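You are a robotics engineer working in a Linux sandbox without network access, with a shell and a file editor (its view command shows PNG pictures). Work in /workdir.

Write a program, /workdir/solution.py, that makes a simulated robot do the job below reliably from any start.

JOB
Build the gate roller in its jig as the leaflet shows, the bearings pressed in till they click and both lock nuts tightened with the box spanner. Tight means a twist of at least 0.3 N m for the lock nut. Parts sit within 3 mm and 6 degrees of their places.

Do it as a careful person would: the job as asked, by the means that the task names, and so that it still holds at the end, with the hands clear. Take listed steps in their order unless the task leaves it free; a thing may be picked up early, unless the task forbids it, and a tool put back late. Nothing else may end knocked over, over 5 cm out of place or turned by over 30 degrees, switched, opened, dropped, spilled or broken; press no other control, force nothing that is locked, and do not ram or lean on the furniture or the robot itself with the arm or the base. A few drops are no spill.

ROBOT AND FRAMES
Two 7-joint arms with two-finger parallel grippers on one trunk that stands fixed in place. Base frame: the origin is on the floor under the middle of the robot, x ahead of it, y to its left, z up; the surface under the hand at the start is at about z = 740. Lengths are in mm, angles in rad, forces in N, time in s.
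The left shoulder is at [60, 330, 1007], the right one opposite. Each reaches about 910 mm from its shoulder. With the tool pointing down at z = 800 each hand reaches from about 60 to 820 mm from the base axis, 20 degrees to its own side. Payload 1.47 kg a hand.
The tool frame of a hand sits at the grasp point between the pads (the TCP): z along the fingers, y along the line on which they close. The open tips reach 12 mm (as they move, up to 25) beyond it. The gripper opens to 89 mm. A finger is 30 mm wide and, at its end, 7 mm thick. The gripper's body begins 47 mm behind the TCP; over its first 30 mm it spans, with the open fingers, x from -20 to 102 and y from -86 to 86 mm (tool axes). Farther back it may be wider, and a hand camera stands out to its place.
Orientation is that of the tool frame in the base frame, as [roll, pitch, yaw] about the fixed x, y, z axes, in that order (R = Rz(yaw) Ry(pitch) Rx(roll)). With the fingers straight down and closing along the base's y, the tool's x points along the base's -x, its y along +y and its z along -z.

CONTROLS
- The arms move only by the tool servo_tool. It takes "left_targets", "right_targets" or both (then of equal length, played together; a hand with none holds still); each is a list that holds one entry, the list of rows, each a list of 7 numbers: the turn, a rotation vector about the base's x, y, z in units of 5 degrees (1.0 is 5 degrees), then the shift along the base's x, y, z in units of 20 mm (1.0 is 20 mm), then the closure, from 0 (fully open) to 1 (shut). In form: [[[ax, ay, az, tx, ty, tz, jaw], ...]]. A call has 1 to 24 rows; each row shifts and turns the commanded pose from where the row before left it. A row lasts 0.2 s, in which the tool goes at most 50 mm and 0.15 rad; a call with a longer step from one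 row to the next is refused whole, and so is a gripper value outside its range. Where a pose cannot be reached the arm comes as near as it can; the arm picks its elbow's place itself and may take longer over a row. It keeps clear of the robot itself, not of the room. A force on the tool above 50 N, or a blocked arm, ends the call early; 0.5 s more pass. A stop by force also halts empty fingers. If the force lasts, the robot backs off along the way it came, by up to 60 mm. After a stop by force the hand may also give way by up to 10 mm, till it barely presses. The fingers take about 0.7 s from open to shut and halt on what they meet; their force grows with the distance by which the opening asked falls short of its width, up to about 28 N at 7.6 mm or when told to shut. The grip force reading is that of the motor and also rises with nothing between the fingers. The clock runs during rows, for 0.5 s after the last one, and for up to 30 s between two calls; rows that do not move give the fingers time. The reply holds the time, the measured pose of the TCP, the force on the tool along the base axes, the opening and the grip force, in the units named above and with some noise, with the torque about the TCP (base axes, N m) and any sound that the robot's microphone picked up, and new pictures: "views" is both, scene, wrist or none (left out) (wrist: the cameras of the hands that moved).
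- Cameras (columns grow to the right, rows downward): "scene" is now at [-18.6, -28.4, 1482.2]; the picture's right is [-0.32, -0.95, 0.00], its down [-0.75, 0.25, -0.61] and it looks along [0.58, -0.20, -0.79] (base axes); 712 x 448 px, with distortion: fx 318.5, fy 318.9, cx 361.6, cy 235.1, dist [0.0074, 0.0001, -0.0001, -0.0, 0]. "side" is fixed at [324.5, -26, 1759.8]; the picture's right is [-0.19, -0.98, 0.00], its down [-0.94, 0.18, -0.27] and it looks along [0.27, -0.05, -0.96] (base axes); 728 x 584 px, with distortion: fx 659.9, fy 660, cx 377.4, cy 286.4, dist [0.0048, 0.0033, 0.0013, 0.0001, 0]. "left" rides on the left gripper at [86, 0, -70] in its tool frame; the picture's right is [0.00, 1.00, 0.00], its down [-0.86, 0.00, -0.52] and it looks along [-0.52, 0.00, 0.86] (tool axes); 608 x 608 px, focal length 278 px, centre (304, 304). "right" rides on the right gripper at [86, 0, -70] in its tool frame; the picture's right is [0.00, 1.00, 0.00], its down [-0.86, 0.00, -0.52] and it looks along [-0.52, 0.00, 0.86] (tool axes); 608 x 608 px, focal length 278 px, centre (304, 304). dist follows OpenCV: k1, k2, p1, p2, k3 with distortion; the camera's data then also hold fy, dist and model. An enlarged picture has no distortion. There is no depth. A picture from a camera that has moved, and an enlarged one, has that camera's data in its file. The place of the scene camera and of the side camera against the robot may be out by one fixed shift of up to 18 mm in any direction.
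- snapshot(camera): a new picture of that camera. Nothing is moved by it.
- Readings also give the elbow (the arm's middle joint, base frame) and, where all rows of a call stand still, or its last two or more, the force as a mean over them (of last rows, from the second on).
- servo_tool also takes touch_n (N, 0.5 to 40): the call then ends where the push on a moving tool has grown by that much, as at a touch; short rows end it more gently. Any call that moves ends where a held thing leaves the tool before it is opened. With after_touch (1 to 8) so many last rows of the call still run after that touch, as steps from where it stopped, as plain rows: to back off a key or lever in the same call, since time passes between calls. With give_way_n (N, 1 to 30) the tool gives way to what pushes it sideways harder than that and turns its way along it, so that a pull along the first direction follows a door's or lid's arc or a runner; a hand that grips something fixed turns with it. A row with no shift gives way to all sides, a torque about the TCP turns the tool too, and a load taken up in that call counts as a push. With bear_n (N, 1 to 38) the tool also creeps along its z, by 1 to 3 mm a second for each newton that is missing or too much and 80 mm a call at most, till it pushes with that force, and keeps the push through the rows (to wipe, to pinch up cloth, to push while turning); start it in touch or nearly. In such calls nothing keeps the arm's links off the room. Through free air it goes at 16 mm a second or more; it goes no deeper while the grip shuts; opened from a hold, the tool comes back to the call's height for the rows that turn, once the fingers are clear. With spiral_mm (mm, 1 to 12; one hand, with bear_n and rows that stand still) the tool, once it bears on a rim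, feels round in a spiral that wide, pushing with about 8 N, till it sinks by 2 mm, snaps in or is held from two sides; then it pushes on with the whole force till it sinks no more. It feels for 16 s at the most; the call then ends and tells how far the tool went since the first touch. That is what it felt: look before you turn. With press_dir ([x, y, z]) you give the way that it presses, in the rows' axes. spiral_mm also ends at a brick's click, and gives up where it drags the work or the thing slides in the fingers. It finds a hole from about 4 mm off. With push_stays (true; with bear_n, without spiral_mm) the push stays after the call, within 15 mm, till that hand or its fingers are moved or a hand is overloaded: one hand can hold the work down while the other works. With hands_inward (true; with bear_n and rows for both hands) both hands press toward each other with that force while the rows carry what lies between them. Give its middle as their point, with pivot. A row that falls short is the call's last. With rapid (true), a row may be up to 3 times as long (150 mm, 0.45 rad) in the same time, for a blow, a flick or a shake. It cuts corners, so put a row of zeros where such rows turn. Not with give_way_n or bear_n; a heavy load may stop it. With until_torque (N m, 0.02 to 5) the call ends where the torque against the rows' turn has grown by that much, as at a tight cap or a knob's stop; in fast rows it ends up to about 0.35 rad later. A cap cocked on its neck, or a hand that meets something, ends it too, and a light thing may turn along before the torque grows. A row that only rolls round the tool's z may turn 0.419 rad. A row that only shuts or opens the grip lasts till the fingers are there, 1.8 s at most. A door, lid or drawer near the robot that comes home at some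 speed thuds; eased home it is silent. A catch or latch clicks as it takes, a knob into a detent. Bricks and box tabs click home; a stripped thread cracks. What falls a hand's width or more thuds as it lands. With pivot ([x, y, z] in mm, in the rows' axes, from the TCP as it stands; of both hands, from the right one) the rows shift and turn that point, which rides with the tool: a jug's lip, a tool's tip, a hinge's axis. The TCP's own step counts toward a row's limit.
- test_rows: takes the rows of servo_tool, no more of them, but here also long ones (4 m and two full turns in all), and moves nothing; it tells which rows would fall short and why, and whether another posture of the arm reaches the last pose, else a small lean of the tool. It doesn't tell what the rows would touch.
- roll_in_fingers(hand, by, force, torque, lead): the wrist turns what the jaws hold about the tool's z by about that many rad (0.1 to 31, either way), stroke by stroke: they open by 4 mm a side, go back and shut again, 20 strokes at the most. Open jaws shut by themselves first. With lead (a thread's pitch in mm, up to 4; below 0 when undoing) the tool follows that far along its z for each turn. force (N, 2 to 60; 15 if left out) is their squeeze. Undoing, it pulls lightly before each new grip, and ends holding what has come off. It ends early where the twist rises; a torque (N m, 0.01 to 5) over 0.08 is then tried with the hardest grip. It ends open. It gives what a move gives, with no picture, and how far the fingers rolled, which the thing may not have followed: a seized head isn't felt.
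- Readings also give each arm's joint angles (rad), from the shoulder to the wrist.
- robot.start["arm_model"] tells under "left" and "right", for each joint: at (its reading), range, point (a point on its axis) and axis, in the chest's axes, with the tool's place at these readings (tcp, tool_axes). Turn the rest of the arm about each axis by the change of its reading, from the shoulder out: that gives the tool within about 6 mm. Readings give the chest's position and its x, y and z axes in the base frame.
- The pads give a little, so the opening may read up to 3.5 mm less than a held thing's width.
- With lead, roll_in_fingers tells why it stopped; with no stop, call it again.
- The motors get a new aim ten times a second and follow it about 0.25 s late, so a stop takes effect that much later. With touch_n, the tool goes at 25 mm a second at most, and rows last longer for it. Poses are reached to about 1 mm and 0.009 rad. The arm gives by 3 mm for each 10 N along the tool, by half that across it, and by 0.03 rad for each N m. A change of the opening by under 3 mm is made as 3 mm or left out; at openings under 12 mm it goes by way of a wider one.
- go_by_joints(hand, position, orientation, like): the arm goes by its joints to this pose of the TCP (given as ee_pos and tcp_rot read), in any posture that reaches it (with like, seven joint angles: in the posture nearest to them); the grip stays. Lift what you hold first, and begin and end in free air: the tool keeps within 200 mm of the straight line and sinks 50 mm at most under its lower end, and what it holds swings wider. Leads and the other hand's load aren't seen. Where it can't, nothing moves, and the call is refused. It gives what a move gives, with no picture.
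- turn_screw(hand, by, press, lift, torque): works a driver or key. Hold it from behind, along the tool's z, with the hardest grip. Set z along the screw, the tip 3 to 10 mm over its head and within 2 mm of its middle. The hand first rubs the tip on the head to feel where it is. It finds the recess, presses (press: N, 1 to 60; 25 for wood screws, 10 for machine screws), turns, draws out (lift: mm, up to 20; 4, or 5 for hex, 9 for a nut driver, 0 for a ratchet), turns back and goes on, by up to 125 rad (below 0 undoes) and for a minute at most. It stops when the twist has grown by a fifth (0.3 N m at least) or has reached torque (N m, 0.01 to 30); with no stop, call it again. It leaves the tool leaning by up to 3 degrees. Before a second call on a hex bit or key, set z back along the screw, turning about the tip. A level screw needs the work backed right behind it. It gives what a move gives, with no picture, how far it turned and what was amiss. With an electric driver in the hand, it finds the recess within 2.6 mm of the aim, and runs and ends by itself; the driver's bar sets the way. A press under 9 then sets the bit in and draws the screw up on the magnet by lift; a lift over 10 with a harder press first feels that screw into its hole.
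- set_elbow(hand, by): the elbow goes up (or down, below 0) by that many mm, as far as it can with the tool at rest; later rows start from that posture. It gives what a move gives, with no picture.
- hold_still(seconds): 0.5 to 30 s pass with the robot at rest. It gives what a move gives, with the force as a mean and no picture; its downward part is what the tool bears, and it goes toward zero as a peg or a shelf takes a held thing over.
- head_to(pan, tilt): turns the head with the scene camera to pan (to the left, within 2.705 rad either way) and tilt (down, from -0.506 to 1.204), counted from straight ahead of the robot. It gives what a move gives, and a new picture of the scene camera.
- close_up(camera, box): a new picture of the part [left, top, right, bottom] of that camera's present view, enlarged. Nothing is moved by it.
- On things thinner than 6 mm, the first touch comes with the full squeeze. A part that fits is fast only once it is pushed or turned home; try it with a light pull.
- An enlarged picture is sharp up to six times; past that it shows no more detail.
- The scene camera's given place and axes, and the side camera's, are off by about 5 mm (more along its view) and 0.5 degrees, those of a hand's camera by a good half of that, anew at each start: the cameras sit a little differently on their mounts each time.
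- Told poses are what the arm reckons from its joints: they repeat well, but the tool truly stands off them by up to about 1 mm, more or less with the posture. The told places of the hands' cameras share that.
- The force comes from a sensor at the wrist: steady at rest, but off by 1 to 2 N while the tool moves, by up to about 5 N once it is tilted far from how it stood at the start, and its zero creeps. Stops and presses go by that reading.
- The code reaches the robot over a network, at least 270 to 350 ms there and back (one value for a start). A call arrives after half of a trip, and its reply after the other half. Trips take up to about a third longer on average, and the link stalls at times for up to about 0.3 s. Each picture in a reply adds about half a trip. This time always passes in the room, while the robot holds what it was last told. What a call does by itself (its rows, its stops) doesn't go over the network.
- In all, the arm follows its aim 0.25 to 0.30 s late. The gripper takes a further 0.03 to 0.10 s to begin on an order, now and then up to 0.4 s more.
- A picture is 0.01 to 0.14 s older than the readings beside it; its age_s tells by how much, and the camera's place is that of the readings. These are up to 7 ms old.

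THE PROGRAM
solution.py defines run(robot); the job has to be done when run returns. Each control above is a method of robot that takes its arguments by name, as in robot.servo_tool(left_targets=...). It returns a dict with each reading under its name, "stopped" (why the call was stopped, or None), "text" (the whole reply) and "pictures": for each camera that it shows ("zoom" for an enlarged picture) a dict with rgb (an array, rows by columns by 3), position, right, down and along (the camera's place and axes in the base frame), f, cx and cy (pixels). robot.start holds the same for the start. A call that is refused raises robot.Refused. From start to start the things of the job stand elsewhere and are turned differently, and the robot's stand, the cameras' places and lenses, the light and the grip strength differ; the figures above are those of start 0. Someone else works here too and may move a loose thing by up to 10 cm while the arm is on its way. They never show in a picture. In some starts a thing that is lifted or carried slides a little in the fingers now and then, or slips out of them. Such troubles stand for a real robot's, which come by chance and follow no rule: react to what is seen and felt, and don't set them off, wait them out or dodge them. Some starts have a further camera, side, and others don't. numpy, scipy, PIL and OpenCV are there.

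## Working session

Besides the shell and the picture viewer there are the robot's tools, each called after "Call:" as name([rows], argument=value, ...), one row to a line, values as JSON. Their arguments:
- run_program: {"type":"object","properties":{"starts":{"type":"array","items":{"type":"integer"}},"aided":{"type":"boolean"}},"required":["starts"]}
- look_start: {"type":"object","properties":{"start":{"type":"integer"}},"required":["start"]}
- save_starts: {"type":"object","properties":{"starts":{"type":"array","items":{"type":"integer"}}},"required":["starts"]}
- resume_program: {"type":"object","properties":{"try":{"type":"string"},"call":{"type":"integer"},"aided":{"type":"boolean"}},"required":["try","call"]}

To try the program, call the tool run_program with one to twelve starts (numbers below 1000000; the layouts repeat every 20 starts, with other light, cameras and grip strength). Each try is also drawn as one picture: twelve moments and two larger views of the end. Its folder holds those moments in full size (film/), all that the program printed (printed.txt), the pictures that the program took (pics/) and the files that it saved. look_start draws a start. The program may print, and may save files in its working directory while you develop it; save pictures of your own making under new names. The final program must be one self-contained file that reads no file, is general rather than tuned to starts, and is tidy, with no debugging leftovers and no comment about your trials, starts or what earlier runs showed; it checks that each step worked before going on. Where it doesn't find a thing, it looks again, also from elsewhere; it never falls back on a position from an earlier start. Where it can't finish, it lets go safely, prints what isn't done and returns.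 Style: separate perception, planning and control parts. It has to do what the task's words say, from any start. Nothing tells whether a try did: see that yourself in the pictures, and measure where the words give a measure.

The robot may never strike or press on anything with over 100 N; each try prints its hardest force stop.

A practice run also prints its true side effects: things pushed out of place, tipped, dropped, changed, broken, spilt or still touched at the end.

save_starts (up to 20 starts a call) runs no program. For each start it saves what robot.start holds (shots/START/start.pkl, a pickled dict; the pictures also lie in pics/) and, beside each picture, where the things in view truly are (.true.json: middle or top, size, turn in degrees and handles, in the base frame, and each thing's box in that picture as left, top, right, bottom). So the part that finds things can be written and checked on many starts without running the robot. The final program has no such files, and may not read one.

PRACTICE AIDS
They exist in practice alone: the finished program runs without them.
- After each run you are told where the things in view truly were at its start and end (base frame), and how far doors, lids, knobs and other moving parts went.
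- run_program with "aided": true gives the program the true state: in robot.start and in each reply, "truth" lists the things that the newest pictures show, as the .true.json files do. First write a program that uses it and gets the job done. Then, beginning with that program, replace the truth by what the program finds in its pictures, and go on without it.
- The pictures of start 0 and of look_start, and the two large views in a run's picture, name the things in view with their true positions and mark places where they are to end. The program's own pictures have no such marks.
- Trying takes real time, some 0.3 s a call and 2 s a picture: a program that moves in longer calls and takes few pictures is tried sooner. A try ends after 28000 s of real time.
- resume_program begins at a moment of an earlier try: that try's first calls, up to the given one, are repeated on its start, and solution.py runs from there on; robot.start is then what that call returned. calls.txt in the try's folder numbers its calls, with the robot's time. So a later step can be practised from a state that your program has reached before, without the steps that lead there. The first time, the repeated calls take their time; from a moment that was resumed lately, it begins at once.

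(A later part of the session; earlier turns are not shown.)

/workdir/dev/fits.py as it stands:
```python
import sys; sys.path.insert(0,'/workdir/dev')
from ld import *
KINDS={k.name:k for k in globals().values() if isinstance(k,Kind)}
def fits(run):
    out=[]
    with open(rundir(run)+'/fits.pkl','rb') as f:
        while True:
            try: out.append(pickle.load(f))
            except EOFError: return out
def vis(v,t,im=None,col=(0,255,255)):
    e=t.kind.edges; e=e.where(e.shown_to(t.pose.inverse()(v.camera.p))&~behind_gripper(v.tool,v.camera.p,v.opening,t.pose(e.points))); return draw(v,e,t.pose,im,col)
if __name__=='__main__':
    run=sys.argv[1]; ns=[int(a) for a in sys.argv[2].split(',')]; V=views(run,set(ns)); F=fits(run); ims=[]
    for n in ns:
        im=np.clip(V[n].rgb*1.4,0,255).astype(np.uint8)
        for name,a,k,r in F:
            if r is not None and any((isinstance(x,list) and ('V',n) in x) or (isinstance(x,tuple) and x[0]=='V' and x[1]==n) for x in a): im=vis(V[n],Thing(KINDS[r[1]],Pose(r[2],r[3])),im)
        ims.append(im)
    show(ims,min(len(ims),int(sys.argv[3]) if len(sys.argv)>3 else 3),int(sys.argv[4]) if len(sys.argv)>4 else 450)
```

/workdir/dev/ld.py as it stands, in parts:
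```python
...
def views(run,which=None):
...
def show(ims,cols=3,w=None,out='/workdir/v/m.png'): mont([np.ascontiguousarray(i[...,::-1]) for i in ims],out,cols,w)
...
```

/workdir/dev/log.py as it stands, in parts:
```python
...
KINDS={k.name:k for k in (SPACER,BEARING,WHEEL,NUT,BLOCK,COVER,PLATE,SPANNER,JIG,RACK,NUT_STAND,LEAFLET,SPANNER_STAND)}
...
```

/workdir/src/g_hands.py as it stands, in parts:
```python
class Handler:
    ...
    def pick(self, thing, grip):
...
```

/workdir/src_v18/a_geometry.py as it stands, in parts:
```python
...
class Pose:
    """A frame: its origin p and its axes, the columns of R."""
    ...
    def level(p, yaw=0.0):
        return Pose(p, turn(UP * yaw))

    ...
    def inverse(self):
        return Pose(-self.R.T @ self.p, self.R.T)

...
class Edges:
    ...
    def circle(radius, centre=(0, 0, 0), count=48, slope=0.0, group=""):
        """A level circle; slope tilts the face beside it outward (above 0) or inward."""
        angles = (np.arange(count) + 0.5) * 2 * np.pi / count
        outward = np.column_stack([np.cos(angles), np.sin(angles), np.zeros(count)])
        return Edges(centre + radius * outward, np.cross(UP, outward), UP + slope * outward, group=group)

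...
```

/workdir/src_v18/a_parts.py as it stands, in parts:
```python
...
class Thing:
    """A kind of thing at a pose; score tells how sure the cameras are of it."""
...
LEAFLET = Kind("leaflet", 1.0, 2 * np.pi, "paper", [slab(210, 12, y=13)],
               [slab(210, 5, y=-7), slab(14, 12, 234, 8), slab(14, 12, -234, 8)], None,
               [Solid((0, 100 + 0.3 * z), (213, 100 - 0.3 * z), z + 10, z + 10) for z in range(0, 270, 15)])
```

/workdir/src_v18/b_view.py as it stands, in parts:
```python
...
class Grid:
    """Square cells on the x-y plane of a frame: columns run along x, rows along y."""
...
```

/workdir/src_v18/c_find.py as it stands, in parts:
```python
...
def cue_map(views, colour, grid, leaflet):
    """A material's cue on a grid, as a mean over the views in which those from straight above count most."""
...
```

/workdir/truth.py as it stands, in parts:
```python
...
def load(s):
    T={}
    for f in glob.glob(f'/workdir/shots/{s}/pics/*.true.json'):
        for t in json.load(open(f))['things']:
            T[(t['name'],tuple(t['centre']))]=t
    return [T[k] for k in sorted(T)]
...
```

Call:
run_program(starts=[102,107,110,117,101,9], aided=true)

```text
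start 102: the program crashed; ended at 445 s after 193 calls; force stops 0; side effects: none; picture: runs/019_start102/film.png
truly, at the start (base frame, mm): axle plate middle [618.0, 390.0, 785.0], turned -90.0 degrees; stem block middle [444.0, 347.0, 754.0], turned -44.0 degrees; cover plate middle [709.0, 388.0, 766.0], turned -90.0 degrees; grooved wheel middle [458.0, 254.0, 749.0], turned 114.0 degrees; brass spacer middle [582.0, -44.0, 744.0], turned 44.0 degrees; brass spacer middle [614.0, -100.0, 744.0], turned 128.0 degrees; grooved wheel middle [499.0, -230.0, 749.0], turned 155.0 degrees; brass spacer middle [478.0, 46.0, 744.0], turned -62.0 degrees; brass spacer middle [651.0, -30.0, 744.0], turned -116.0 degrees; ball bearing middle [365.0, 142.0, 744.0], turned 137.0 degrees; lock nut middle [720.0, -50.0, 764.0], turned -90.0 degrees; ball bearing middle [632.0, -194.0, 744.0], turned 147.0 degrees; lock nut middle [728.0, -84.0, 756.0], turned -87.0 degrees; box spanner middle [550.0, 540.0, 808.0], turned 0.0 degrees
truly, at the end (base frame, mm): axle plate middle [588.0, 161.0, 793.0], turned -78.0 degrees; stem block middle [444.0, 347.0, 754.0], turned -44.0 degrees; cover plate middle [693.0, 376.0, 766.0], turned -105.0 degrees; grooved wheel middle [752.0, -202.0, 749.0], turned 98.0 degrees; brass spacer middle [582.0, -44.0, 744.0], turned 44.0 degrees; brass spacer middle [614.0, -100.0, 744.0], turned 128.0 degrees; grooved wheel middle [536.0, -42.0, 749.0], turned 160.0 degrees; brass spacer middle [724.0, 3.0, 744.0], turned -65.0 degrees; brass spacer middle [517.0, 61.0, 750.0], turned -99.0 degrees; ball bearing middle [500.0, -96.0, 744.0], turned 115.0 degrees; lock nut middle [720.0, -50.0, 764.0], turned -90.0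 degrees; ball bearing middle [632.0, -194.0, 744.0], turned 147.0 degrees; lock nut middle [728.0, -84.0, 756.0], turned -87.0 degrees; roller leaflet middle [932.0, 186.0, 873.0], turned -86.0 degrees; box spanner middle [491.0, -200.0, 768.0], turned -28.0 degrees
Traceback (most recent call last):
  File "solution.py", line 1919, in run
    for side in SIGNS: look.sweep(side)
                       ~~~~~~~~~~^^^^^^
  File "solution.py", line 1339, in sweep
    self.cell.travel(arm, Pose([x, y * SIGNS[side], z], tool_axes(yaw * SIGNS[side], lean)))
    ~~~~~~~~~~~~~~~~^^^^^^^^^^^^^^^^^^^^^^^^^^^^^^^^^^^^^^^^^^^^^^^^^^^^^^^^^^^^^^^^^^^^^^^^
  File "solution.py", line 1316, in travel
    arm.move(*way, *between(way[-1], goal, 12.0))
    ~~~~~~~~^^^^^^^^^^^^^^^^^^^^^^^^^^^^^^^^^^^^^
  File "solution.py", line 1269, in move
    raise Trouble(f"the {self.side} arm does not reach {np.round(poses[0].p)}")
<run_path>.Trouble: the left arm does not reach [690. 110. 950.]

start 107: the program ran to its end; ended at 817 s after 381 calls; force stops 0; side effects: gr bearing1 on the floor; picture: runs/019_start107/film.png
truly, at the start (base frame, mm): axle plate middle [545.0, 248.0, 776.0], turned -19.0 degrees; stem block middle [466.0, 56.0, 754.0], turned 91.0 degrees; cover plate middle [700.0, 188.0, 766.0], turned -93.0 degrees; grooved wheel middle [397.0, -32.0, 749.0], turned -107.0 degrees; brass spacer middle [537.0, -206.0, 744.0], turned -156.0 degrees; brass spacer middle [741.0, -120.0, 744.0], turned 158.0 degrees; grooved wheel middle [686.0, -50.0, 749.0], turned -106.0 degrees; brass spacer middle [419.0, -352.0, 744.0], turned -103.0 degrees; brass spacer middle [471.0, -328.0, 744.0], turned -140.0 degrees; ball bearing middle [563.0, -479.0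, 744.0], turned 88.0 degrees; lock nut middle [720.0, -250.0, 764.0], turned -90.0 degrees; ball bearing middle [775.0, -425.0, 744.0], turned -133.0 degrees; lock nut middle [720.0, -300.0, 764.0], turned -90.0 degrees; box spanner middle [550.0, 340.0, 808.0], turned 0.0 degrees
truly, at the end (base frame, mm): axle plate middle [644.0, 160.0, 785.0], turned 94.0 degrees; stem block middle [677.0, -224.0, 755.0], turned -40.0 degrees; cover plate middle [491.0, -103.0, 742.0], turned -85.0 degrees; grooved wheel middle [536.0, -280.0, 768.0], turned -76.0 degrees; brass spacer middle [577.0, 21.0, 773.0], turned 125.0 degrees; brass spacer middle [480.0, 153.0, 744.0], turned -143.0 degrees; grooved wheel middle [602.0, -40.0, 775.0], turned -73.0 degrees; brass spacer middle [608.0, 90.0, 744.0], turned -44.0 degrees; brass spacer middle [534.0, 280.0, 744.0], turned -112.0 degrees; ball bearing middle [707.0, -170.0, 744.0], turned 126.0 degrees; lock nut middle [450.0, 221.0, 749.0], turned -14.0 degrees; lock nut middle [679.0, -116.0, 749.0], turned -82.0 degrees; box spanner middle [708.0, 312.0, 768.0], turned 3.0 degrees

start 110: the program ran to its end; ended at 622 s after 245 calls; force stops 0; side effects: none; picture: runs/019_start110/film.png
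truly, at the start (base frame, mm): axle plate middle [684.0, 212.0, 769.0], turned 107.0 degrees; stem block middle [477.0, 304.0, 754.0], turned -50.0 degrees; cover plate middle [703.0, 392.0, 766.0], turned -88.0 degrees; grooved wheel middle [444.0, 101.0, 749.0], turned -175.0 degrees; brass spacer middle [479.0, -138.0, 744.0], turned 60.0 degrees; brass spacer middle [568.0, -94.0, 744.0], turned -3.0 degrees; grooved wheel middle [743.0, -243.0, 749.0], turned -96.0 degrees; brass spacer middle [778.0, -43.0, 744.0], turned -118.0 degrees; ball bearing middle [633.0, -68.0, 744.0], turned -104.0 degrees; lock nut middle [729.0, -66.0, 756.0], turned -92.0 degrees; ball bearing middle [874.0, -88.0, 744.0], turned 74.0 degrees; lock nut middle [720.0, -100.0, 764.0], turned -90.0 degrees; box spanner middle [550.0, 540.0, 808.0], turned 0.0 degrees
truly, at the end (base frame, mm):

start 117: the program crashed; ended at 599 s after 252 calls; force stops 0; side effects: none; picture: runs/019_start117/film.png
truly, at the start (base frame, mm): axle plate middle [727.0, 153.0, 766.0], turned -107.0 degrees; stem block middle [833.0, 259.0, 754.0], turned -3.0 degrees; cover plate middle [687.0, 339.0, 766.0], turned -86.0 degrees; grooved wheel middle [592.0, -58.0, 749.0], turned -86.0 degrees; brass spacer middle [411.0, 115.0, 744.0], turned -180.0 degrees; brass spacer middle [678.0, 19.0, 744.0], turned -175.0 degrees; grooved wheel middle [747.0, 38.0, 749.0], turned -161.0 degrees; brass spacer middle [661.0, 164.0, 744.0], turned 167.0 degrees; brass spacer middle [453.0, -24.0, 744.0], turned -135.0 degrees; ball bearing middle [452.0, -126.0, 744.0], turned 74.0 degrees; lock nut middle [720.0, -100.0, 764.0], turned -90.0 degrees; ball bearing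 middle [456.0, -188.0, 744.0], turned -79.0 degrees; lock nut middle [720.0, -150.0, 764.0], turned -90.0 degrees; box spanner middle [550.0, 490.0, 808.0], turned 0.0 degrees
truly, at the end (base frame, mm): axle plate middle [472.0, -329.0, 766.0], turned -112.0 degrees; stem block middle [833.0, 259.0, 754.0], turned -3.0 degrees; cover plate middle [542.0, 131.0, 771.0], turned -14.0 degrees; grooved wheel middle [625.0, -114.0, 749.0], turned -53.0 degrees; brass spacer middle [687.0, 112.0, 749.0], turned 125.0 degrees; brass spacer middle [705.0, 109.0, 744.0], turned -169.0 degrees; grooved wheel middle [747.0, 38.0, 749.0], turned -161.0 degrees; brass spacer middle [450.0, 50.0, 744.0], turned 175.0 degrees; brass spacer middle [707.0, 196.0, 750.0], turned -49.0 degrees; ball bearing middle [548.0, 60.0, 773.0], turned 62.0 degrees; lock nut middle [720.0, -100.0, 764.0], turned -90.0 degrees; ball bearing middle [477.0, 27.0, 744.0], turned -40.0 degrees; lock nut middle [717.0, -326.0, 744.0], turned -80.0 degrees; box spanner middle [400.0, 250.0, 796.0], turned -13.0 degrees; roller leaflet middle [923.0, -13.0, 873.0], turned -87.0 degrees
Traceback (most recent call last):
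  File "solution.py", line 1919, in run
    for side in SIGNS: look.sweep(side)
                       ~~~~~~~~~~^^^^^^
  File "solution.py", line 1339, in sweep
    self.cell.travel(arm, Pose([x, y * SIGNS[side], z], tool_axes(yaw * SIGNS[side], lean)))
    ~~~~~~~~~~~~~~~~^^^^^^^^^^^^^^^^^^^^^^^^^^^^^^^^^^^^^^^^^^^^^^^^^^^^^^^^^^^^^^^^^^^^^^^^
  File "solution.py", line 1316, in travel
    arm.move(*way, *between(way[-1], goal, 12.0))
    ~~~~~~~~^^^^^^^^^^^^^^^^^^^^^^^^^^^^^^^^^^^^^
  File "solution.py", line 1269, in move
    raise Trouble(f"the {self.side} arm does not reach {np.round(poses[0].p)}")
<run_path>.Trouble: the right arm does not reach [ 690. -110.  950.]

start 101: the program ran to its end; ended at 862 s after 375 calls; force stops 0; side effects: none; picture: runs/019_start101/film.png
truly, at the start (base frame, mm): axle plate middle [662.0, 48.0, 770.0], turned -97.0 degrees; stem block middle [483.0, 407.0, 754.0], turned 21.0 degrees; cover plate middle [706.0, 337.0, 766.0], turned -90.0 degrees; grooved wheel middle [789.0, -211.0, 749.0], turned 112.0 degrees; brass spacer middle [486.0, 210.0, 744.0], turned -4.0 degrees; brass spacer middle [540.0, -86.0, 744.0], turned 148.0 degrees; grooved wheel middle [760.0, 108.0, 749.0], turned 152.0 degrees; brass spacer middle [367.0, 88.0, 744.0], turned -174.0 degrees; brass spacer middle [613.0, -232.0, 744.0], turned -51.0 degrees; ball bearing middle [425.0, -81.0, 744.0], turned 14.0 degrees; lock nut middle [732.0, -117.0, 756.0], turned -95.0 degrees; ball bearing middle [536.0, -257.0, 744.0], turned 142.0 degrees; lock nut middle [720.0, -150.0, 764.0], turned -90.0 degrees; box spanner middle [550.0, 490.0, 808.0], turned 0.0 degrees
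truly, at the end (base frame, mm): axle plate middle [576.0, 123.0, 793.0], turned -98.0 degrees; stem block middle [428.0, 73.0, 754.0], turned 55.0 degrees; cover plate middle [681.0, 241.0, 751.0], turned 178.0 degrees; grooved wheel middle [426.0, -150.0, 749.0], turned 138.0 degrees; brass spacer middle [399.0, -51.0, 744.0], turned -160.0 degrees; brass spacer middle [501.0, -74.0, 744.0], turned 143.0 degrees; grooved wheel middle [585.0, 257.0, 759.0], turned 158.0 degrees; brass spacer middle [602.0, -74.0, 744.0], turned -49.0 degrees; brass spacer middle [722.0, -314.0, 744.0], turned -104.0 degrees; ball bearing middle [665.0, -62.0, 744.0], turned 11.0 degrees; lock nut middle [632.0, -321.0, 744.0], turned -119.0 degrees; ball bearing middle [472.0, 168.0, 744.0], turned -165.0 degrees; lock nut middle [653.0, -288.0, 744.0], turned -94.0 degrees; box spanner middle [401.0, 224.0, 796.0], turned -18.0 degrees

start 9: the program ran to its end; ended at 782 s after 362 calls; force stops 0; side effects: none; picture: runs/019_start9/film.png
truly, at the start (base frame, mm): axle plate middle [703.0, 27.0, 766.0], turned 109.0 degrees; stem block middle [438.0, 180.0, 754.0], turned 114.0 degrees; cover plate middle [685.0, 242.0, 766.0], turned -93.0 degrees; grooved wheel middle [749.0, 57.0, 749.0], turned 175.0 degrees; brass spacer middle [562.0, 140.0, 744.0], turned -171.0 degrees; brass spacer middle [741.0, -135.0, 744.0], turned -113.0 degrees; grooved wheel middle [598.0, -297.0, 749.0], turned -146.0 degrees; brass spacer middle [439.0, -13.0, 744.0], turned -170.0 degrees; brass spacer middle [466.0, 42.0, 744.0], turned 141.0 degrees; ball bearing middle [695.0, -325.0, 744.0], turned 162.0 degrees; lock nut middle [720.0, -200.0, 764.0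], turned -90.0 degrees; ball bearing middle [401.0, -243.0, 744.0], turned -156.0 degrees; lock nut middle [720.0, -250.0, 764.0], turned -90.0 degrees; box spanner middle [550.0, 390.0, 808.0], turned 0.0 degrees
truly, at the end (base frame, mm): axle plate middle [633.0, -44.0, 787.0], turned 38.0 degrees; stem block middle [471.0, -44.0, 754.0], turned 47.0 degrees; cover plate middle [569.0, 255.0, 760.0], turned 21.0 degrees; grooved wheel middle [674.0, 100.0, 749.0], turned -160.0 degrees; brass spacer middle [518.0, 32.0, 744.0], turned -51.0 degrees; brass spacer middle [465.0, 255.0, 750.0], turned -9.0 degrees; grooved wheel middle [651.0, -286.0, 749.0], turned -131.0 degrees; brass spacer middle [609.0, -152.0, 744.0], turned 138.0 degrees; brass spacer middle [713.0, 381.0, 750.0], turned 105.0 degrees; ball bearing middle [662.0, 189.0, 756.0], turned -94.0 degrees; lock nut middle [505.0, 156.0, 744.0], turned -79.0 degrees; ball bearing middle [458.0, 59.0, 744.0], turned -133.0 degrees; lock nut middle [593.0, 134.0, 744.0], turned -16.0 degrees; box spanner middle [531.0, -190.0, 751.0], turned 6.0 degrees
```

```bash
cd /workdir && for s in 102 110 117 107 101 9; do echo == $s; grep -B1 "SETBACK" runs/019_start$s/log.txt | grep -v '^--' | cut -c1-150 | head -8; done; tail -4 runs/019_start102/calls.txt | cut -c1-300; python3 - <<'EOF'
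import pickle,numpy as np
d=pickle.load(open('/workdir/shots/4/start.pkl','rb'))
m=d['arm_model']['left']; print(m if not isinstance(m,dict) else {k:v for k,v in m.items()})
EOF
```

```text
== 102
[c58 v19]   > servo_tool {} stopped in row 7 (left hand): the held thing left the tool  <[669.5 355.3 806.1] y53.9 t3.2> [-0.2 -0.1  0.3] [ 0.02 -0.03
[c58 v19] SETBACK the left arm was stopped: stopped in row 7 (left hand): the held thing left the tool; the commanded pose is now the measured one
[c108 v27]   > servo_tool {} None {'right hand out of reach, approached as far as the arm can': 'row 1 (row 1: joint 1, 6 at its end (1 is at the shou
[c108 v27] SETBACK the right arm does not reach [614. -99. 798.]
[c112 v27]   > servo_tool {} None {'right hand out of reach, approached as far as the arm can': 'row 1 (row 1: joint 1, 6 at its end (1 is at the shou
[c112 v27] SETBACK the right arm does not reach [ 673. -157.  858.]
[c165 v35]   > servo_tool {} None {'right hand out of reach, approached as far as the arm can': 'row 1 (row 1: joint 1, 6 at its end (1 is at the shou
[c165 v35] SETBACK the right arm does not reach [ 631. -193.  797.]
== 110
== 117
[c89 v24]   > servo_tool {} None {'left hand out of reach, approached as far as the arm can': 'row 1 (row 1: joint 1 at its end (1 is at the shoulder)
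[c89 v24] SETBACK the left arm does not reach [ 671. -193.  777.]
[c114 v27]   > servo_tool {} None {'left hand out of reach, approached as far as the arm can': 'row 1 (row 1: joint 1 at its end (1 is at the shoulder
[c114 v27] SETBACK the left arm does not reach [677.  19. 796.]
[c119 v27]   > servo_tool {} None {'right hand out of reach, approached as far as the arm can': 'row 1 (row 1: joint 6 at its end (1 is at the shoulde
[c119 v27] SETBACK the right arm does not reach [ 665. -171.  858.]
[c137 v31]   > servo_tool {} None {'left hand out of reach, approached as far as the arm can': 'row 1 (row 1: joint 1 at its end (1 is at the shoulder
[c137 v31] SETBACK the left arm does not reach [ 580. -209.  863.]
== 107
== 101
[c112 v28]   > servo_tool {} None {'left hand out of reach, approached as far as the arm can': 'row 1 (row 1: joint 1 at its end (1 is at the shoulder
[c112 v28] SETBACK the left arm does not reach [ 458. -248.  776.]
[c158 v35]   > servo_tool {} None {'left hand out of reach, approached as far as the arm can': 'row 1 (row 1: joint 1 at its end (1 is at the shoulder
[c158 v35] SETBACK the left arm does not reach [ 423. -292.  797.]
[c190 v39]   > servo_tool {} None {'right hand out of reach, approached as far as the arm can': 'row 1 (row 1: joint 1 at its end (1 is at the shoulde
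[c190 v39] SETBACK the right arm does not reach [448. 317. 788.]
[c206 v41]   > servo_tool {} None {'right hand out of reach, approached as far as the arm can': 'row 1 (row 1: joint 1 at its end (1 is at the shoulde
[c206 v41] SETBACK the right arm does not reach [521. 289. 799.]
== 9
190 439.9 s snapshot
191 443.0 s servo_tool
192 444.0 s servo_tool
193 445.1 s servo_tool
{'at': [0.49306, -0.06021, 0.05376, 1.89874, 0.00332, 1.30306, -2.59722], 'range': [[-3.05433, 3.05433], [-2.02458, 2.05949], [-3.05433, 3.05433], [-0.05236, 3.15905], [-3.05433, 3.05433], [-1.65806, 3.10669], [-3.05433, 3.05433]], 'point': [[60.0, 330.0, 0.0], [60.0, 330.0, 0.0], [44.5, 338.3, 292.5], [89.2, 311.1, 295.6], [388.9, 128.8, 279.7], [388.9, 128.8, 279.7], [453.9, 89.3, 182.7]], 'axis': [[0.0, 0.0, -1.0], [0.4733, 0.8809, 0.0], [0.053, -0.0285, -0.9982], [0.5199, 0.8542, 0.0032], [-0.8242, 0.5006, 0.2646], [0.5192, 0.8547, 0.0001], [0.0, -0.0001, 1.0]], 'slides': [False, False, False, False, False, False, False], 'tcp': [453.9, 89.3, 32.9], 'tool_axes': [[-1.0, 0.0015, 0.0], [0.0015, 1.0, 0.0001], [0.0, 0.0001, -1.0]]}
```

View /workdir/runs/019_start102/film.png

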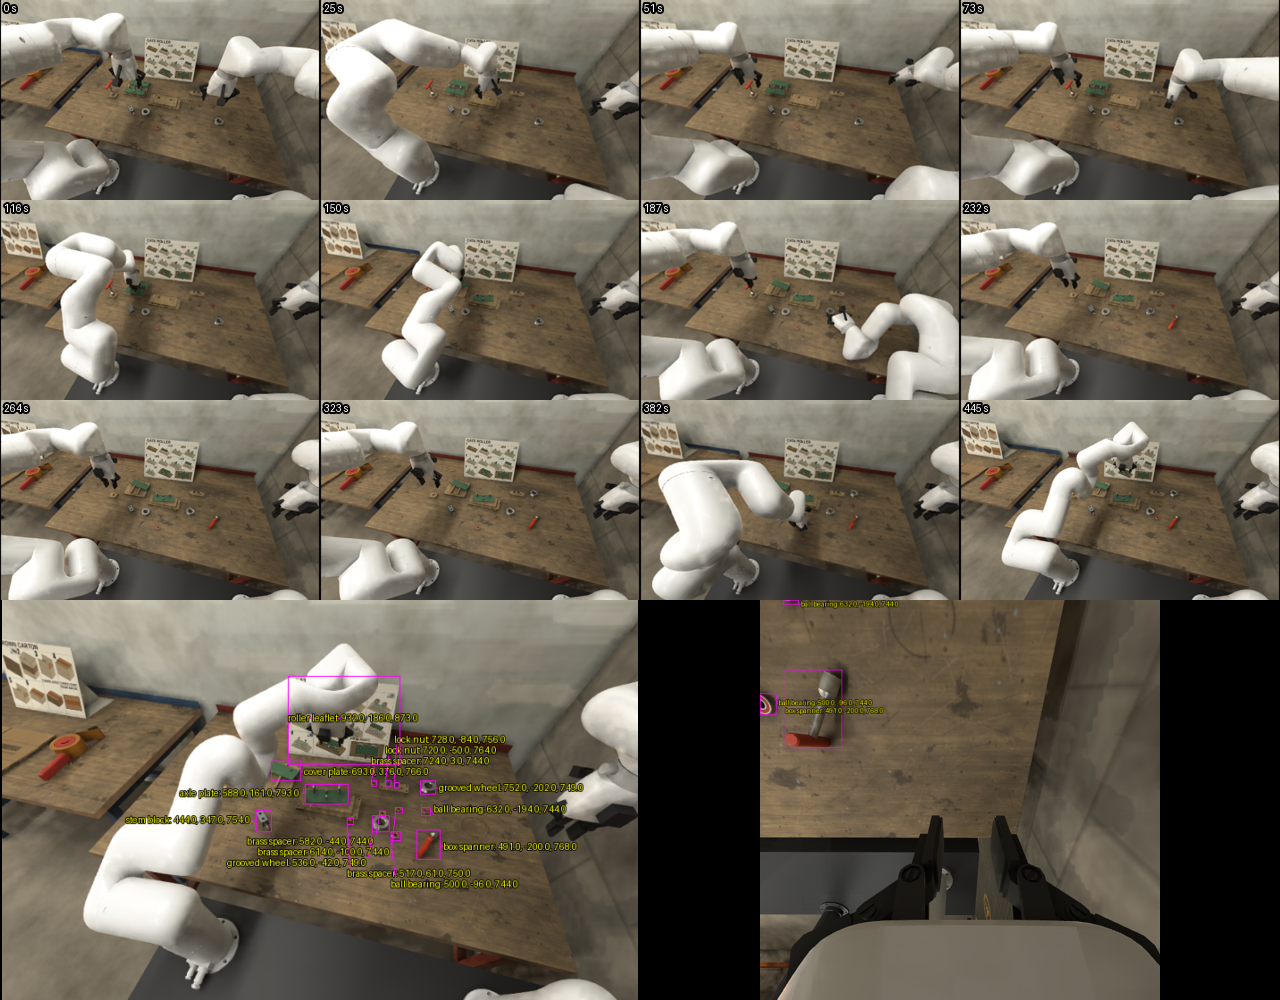

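```bash
cd /workdir && grep -h "out of reach" runs/019_start117/log.txt | sed -n '1p;7p' | cut -c1-700; grep -c "out of reach" runs/01[78]_*/log.txt; cat > dev/o0.py <<'EOF'
import sys; sys.path.insert(0,'/workdir/dev')
from p1 import *
def tags(run):
    out=[]
    with open(run+'/views.pkl','rb') as f:
        while True:
            try: out.append(pickle.load(f)['tag'])
            except EOFError: return out
def odd(pick=lambda t:t['tilt']>8):
    for f in sorted(glob.glob('/workdir/runs/*/odd.pkl')):
        run=os.path.dirname(f); d=pickle.load(open(f,'rb')); tg=tags(run)
        want={i:[n for n,x in enumerate(tg) if x==i] for i,t in d['T'].items() if pick(t) and t['name']!='leaflet'}
        V=views(run,{n for ns in want.values() for n in ns})
        for i,ns in want.items():
            if len(ns)>1: yield run[14:]+f':{i}',d['T'][i],[V[n] for n in ns]
if __name__=='__main__':
    ims=[]
    for name,t,V in odd():
        print(name,t['name'],t['centre'],t['tilt']); ims.append(np.clip(V[0].rgb*1.4,0,255).astype(np.uint8))
    show(ims,6,250)
EOF
python3 dev/o0.py
```

```text
[c87 v24]   > servo_tool {} None {'left hand out of reach, approached as far as the arm can': 'row 19 (row 19: joint 1 at its end (1 is at the shoulder); short by 12.0 mm and 0.052 rad)'} <[ 673.4 -180.1  787.9] y-78.3 t57.1> [-0.7 -0.6 -0.4] [ 0.02 -0.07  0.11] 22.1
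[c115 v27]   > servo_tool {'touch_n': 14} None {'left hand out of reach, approached as far as the arm can': 'row 5 (row 5: joint 1 at its end (1 is at the shoulder); short by 5.0 mm and 0.0 rad)'} <[675.7  21.8 822.4] y-29.7 t0.4> [ 0.2 -0.1  0.1] [0.04 0.03 0.01] 33.9
runs/017_start200/log.txt:0
runs/017_start201/log.txt:0
runs/017_start202/log.txt:0
runs/017_start203/log.txt:0
runs/017_start204/log.txt:0
runs/017_start205/log.txt:0
runs/017_start206/log.txt:0
runs/017_start207/log.txt:0
runs/017_start208/log.txt:0
runs/017_start213/log.txt:0
runs/018_start200/log.txt:0
runs/018_start201/log.txt:0
runs/018_start203/log.txt:0
runs/018_start204/log.txt:0
runs/018_start207/log.txt:0
runs/018_start213/log.txt:0
019_start101:2 cover plate [681.0, 241.0, 751.0] 15
019_start101:6 grooved wheel [585.0, 257.0, 759.0] 24
019_start107:1 stem block [677.0, -224.0, 755.0] 90
019_start107:3 grooved wheel [536.0, -280.0, 768.0] 90
019_start107:4 brass spacer [577.0, 21.0, 773.0] 15
019_start107:10 lock nut [450.0, 221.0, 749.0] 90
019_start107:12 lock nut [679.0, -116.0, 749.0] 90
019_start107:13 box spanner [708.0, 312.0, 768.0] 73
019_start9:0 axle plate [633.0, -44.0, 787.0] 20
019_start9:2 cover plate [569.0, 255.0, 760.0] 14
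019_start9:5 brass spacer [465.0, 255.0, 750.0] 90
019_start9:8 brass spacer [713.0, 381.0, 750.0] 90
019_start9:12 lock nut [593.0, 134.0, 744.0] 180
019_start9:13 box spanner [517.0, -196.0, 768.0] 73
```

View /workdir/v/m.png

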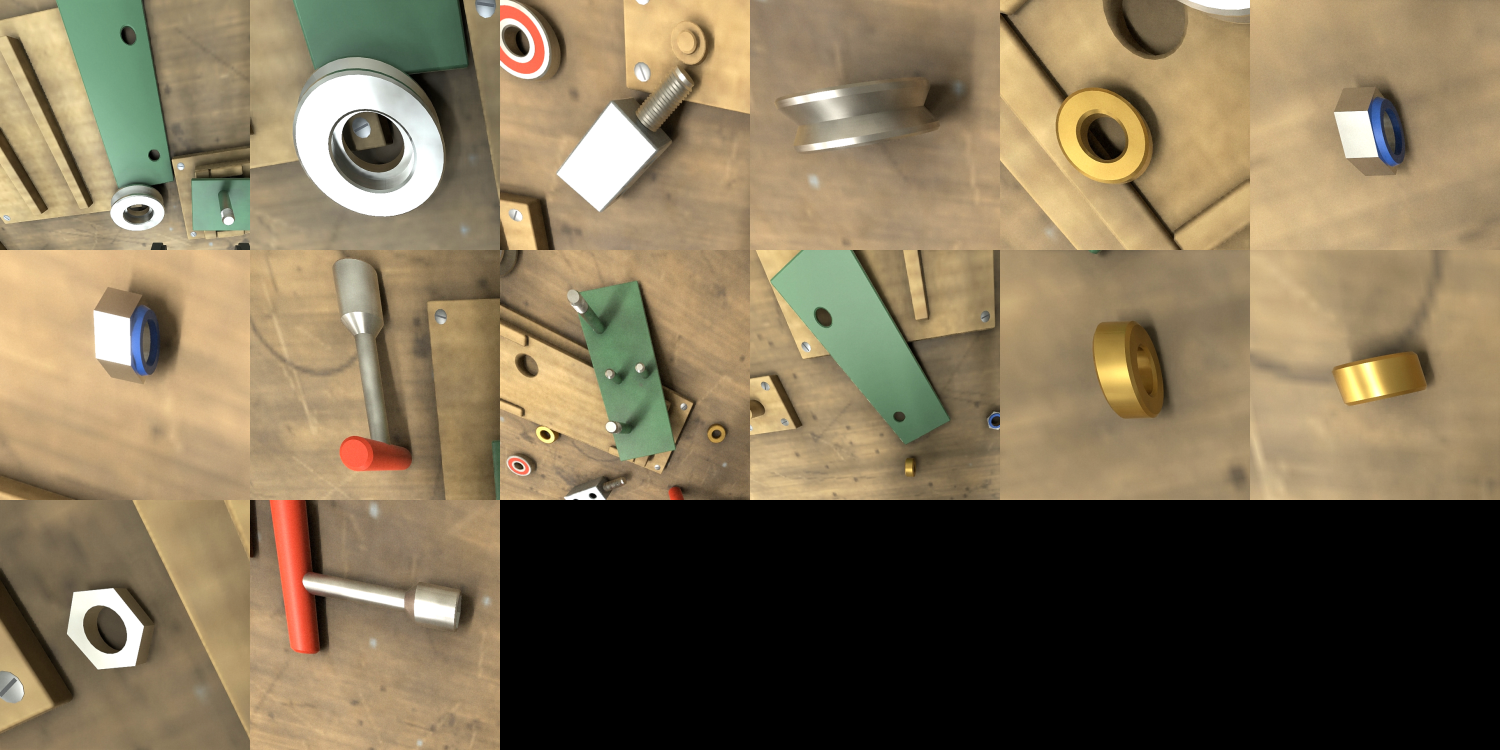

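```bash
cd /workdir && cat > dev/o1.py <<'EOF'
from o0 import *
def sv(run):
    tg=tags(run); ns=[n for n,x in enumerate(tg) if x=='survey']; V=views(run,set(ns)|set(range(14))); d=pickle.load(open(run+'/odd.pkl','rb'))
    return [V[n] for n in ns],V[:14],{KINDS[n]:Thing(KINDS[n],Pose(p,R)) for n,p,R in d['f']},d['T']
if __name__=='__main__':
  ims=[]
  for s in (107,9):
    V,V0,F,T=sv(f'/workdir/runs/019_start{s}'); g=Grid(Pose.level([640,0,752],np.pi/2),(640,330),1.0)
    c={k:cue_map(V,k,g,F[LEAFLET]) for k in ('red','green','blue','steel','brass')}
    im=np.clip(np.dstack([c['red']+c['steel']+c['brass'],c['green']*.6+c['steel']+c['brass']*.8,c['blue']+c['steel']])*255,0,255).astype(np.uint8)
    for t in T.values():
        if t['tilt']>8: cv2.circle(im,tuple((g.frame.inverse()(t['centre'])[:2]+g.middle).astype(int).tolist()),35,(255,0,255),1)
    ims.append(im)
  show(ims,1,1100)
EOF
cd dev && python3 o1.py
```

```text
(no output)
```

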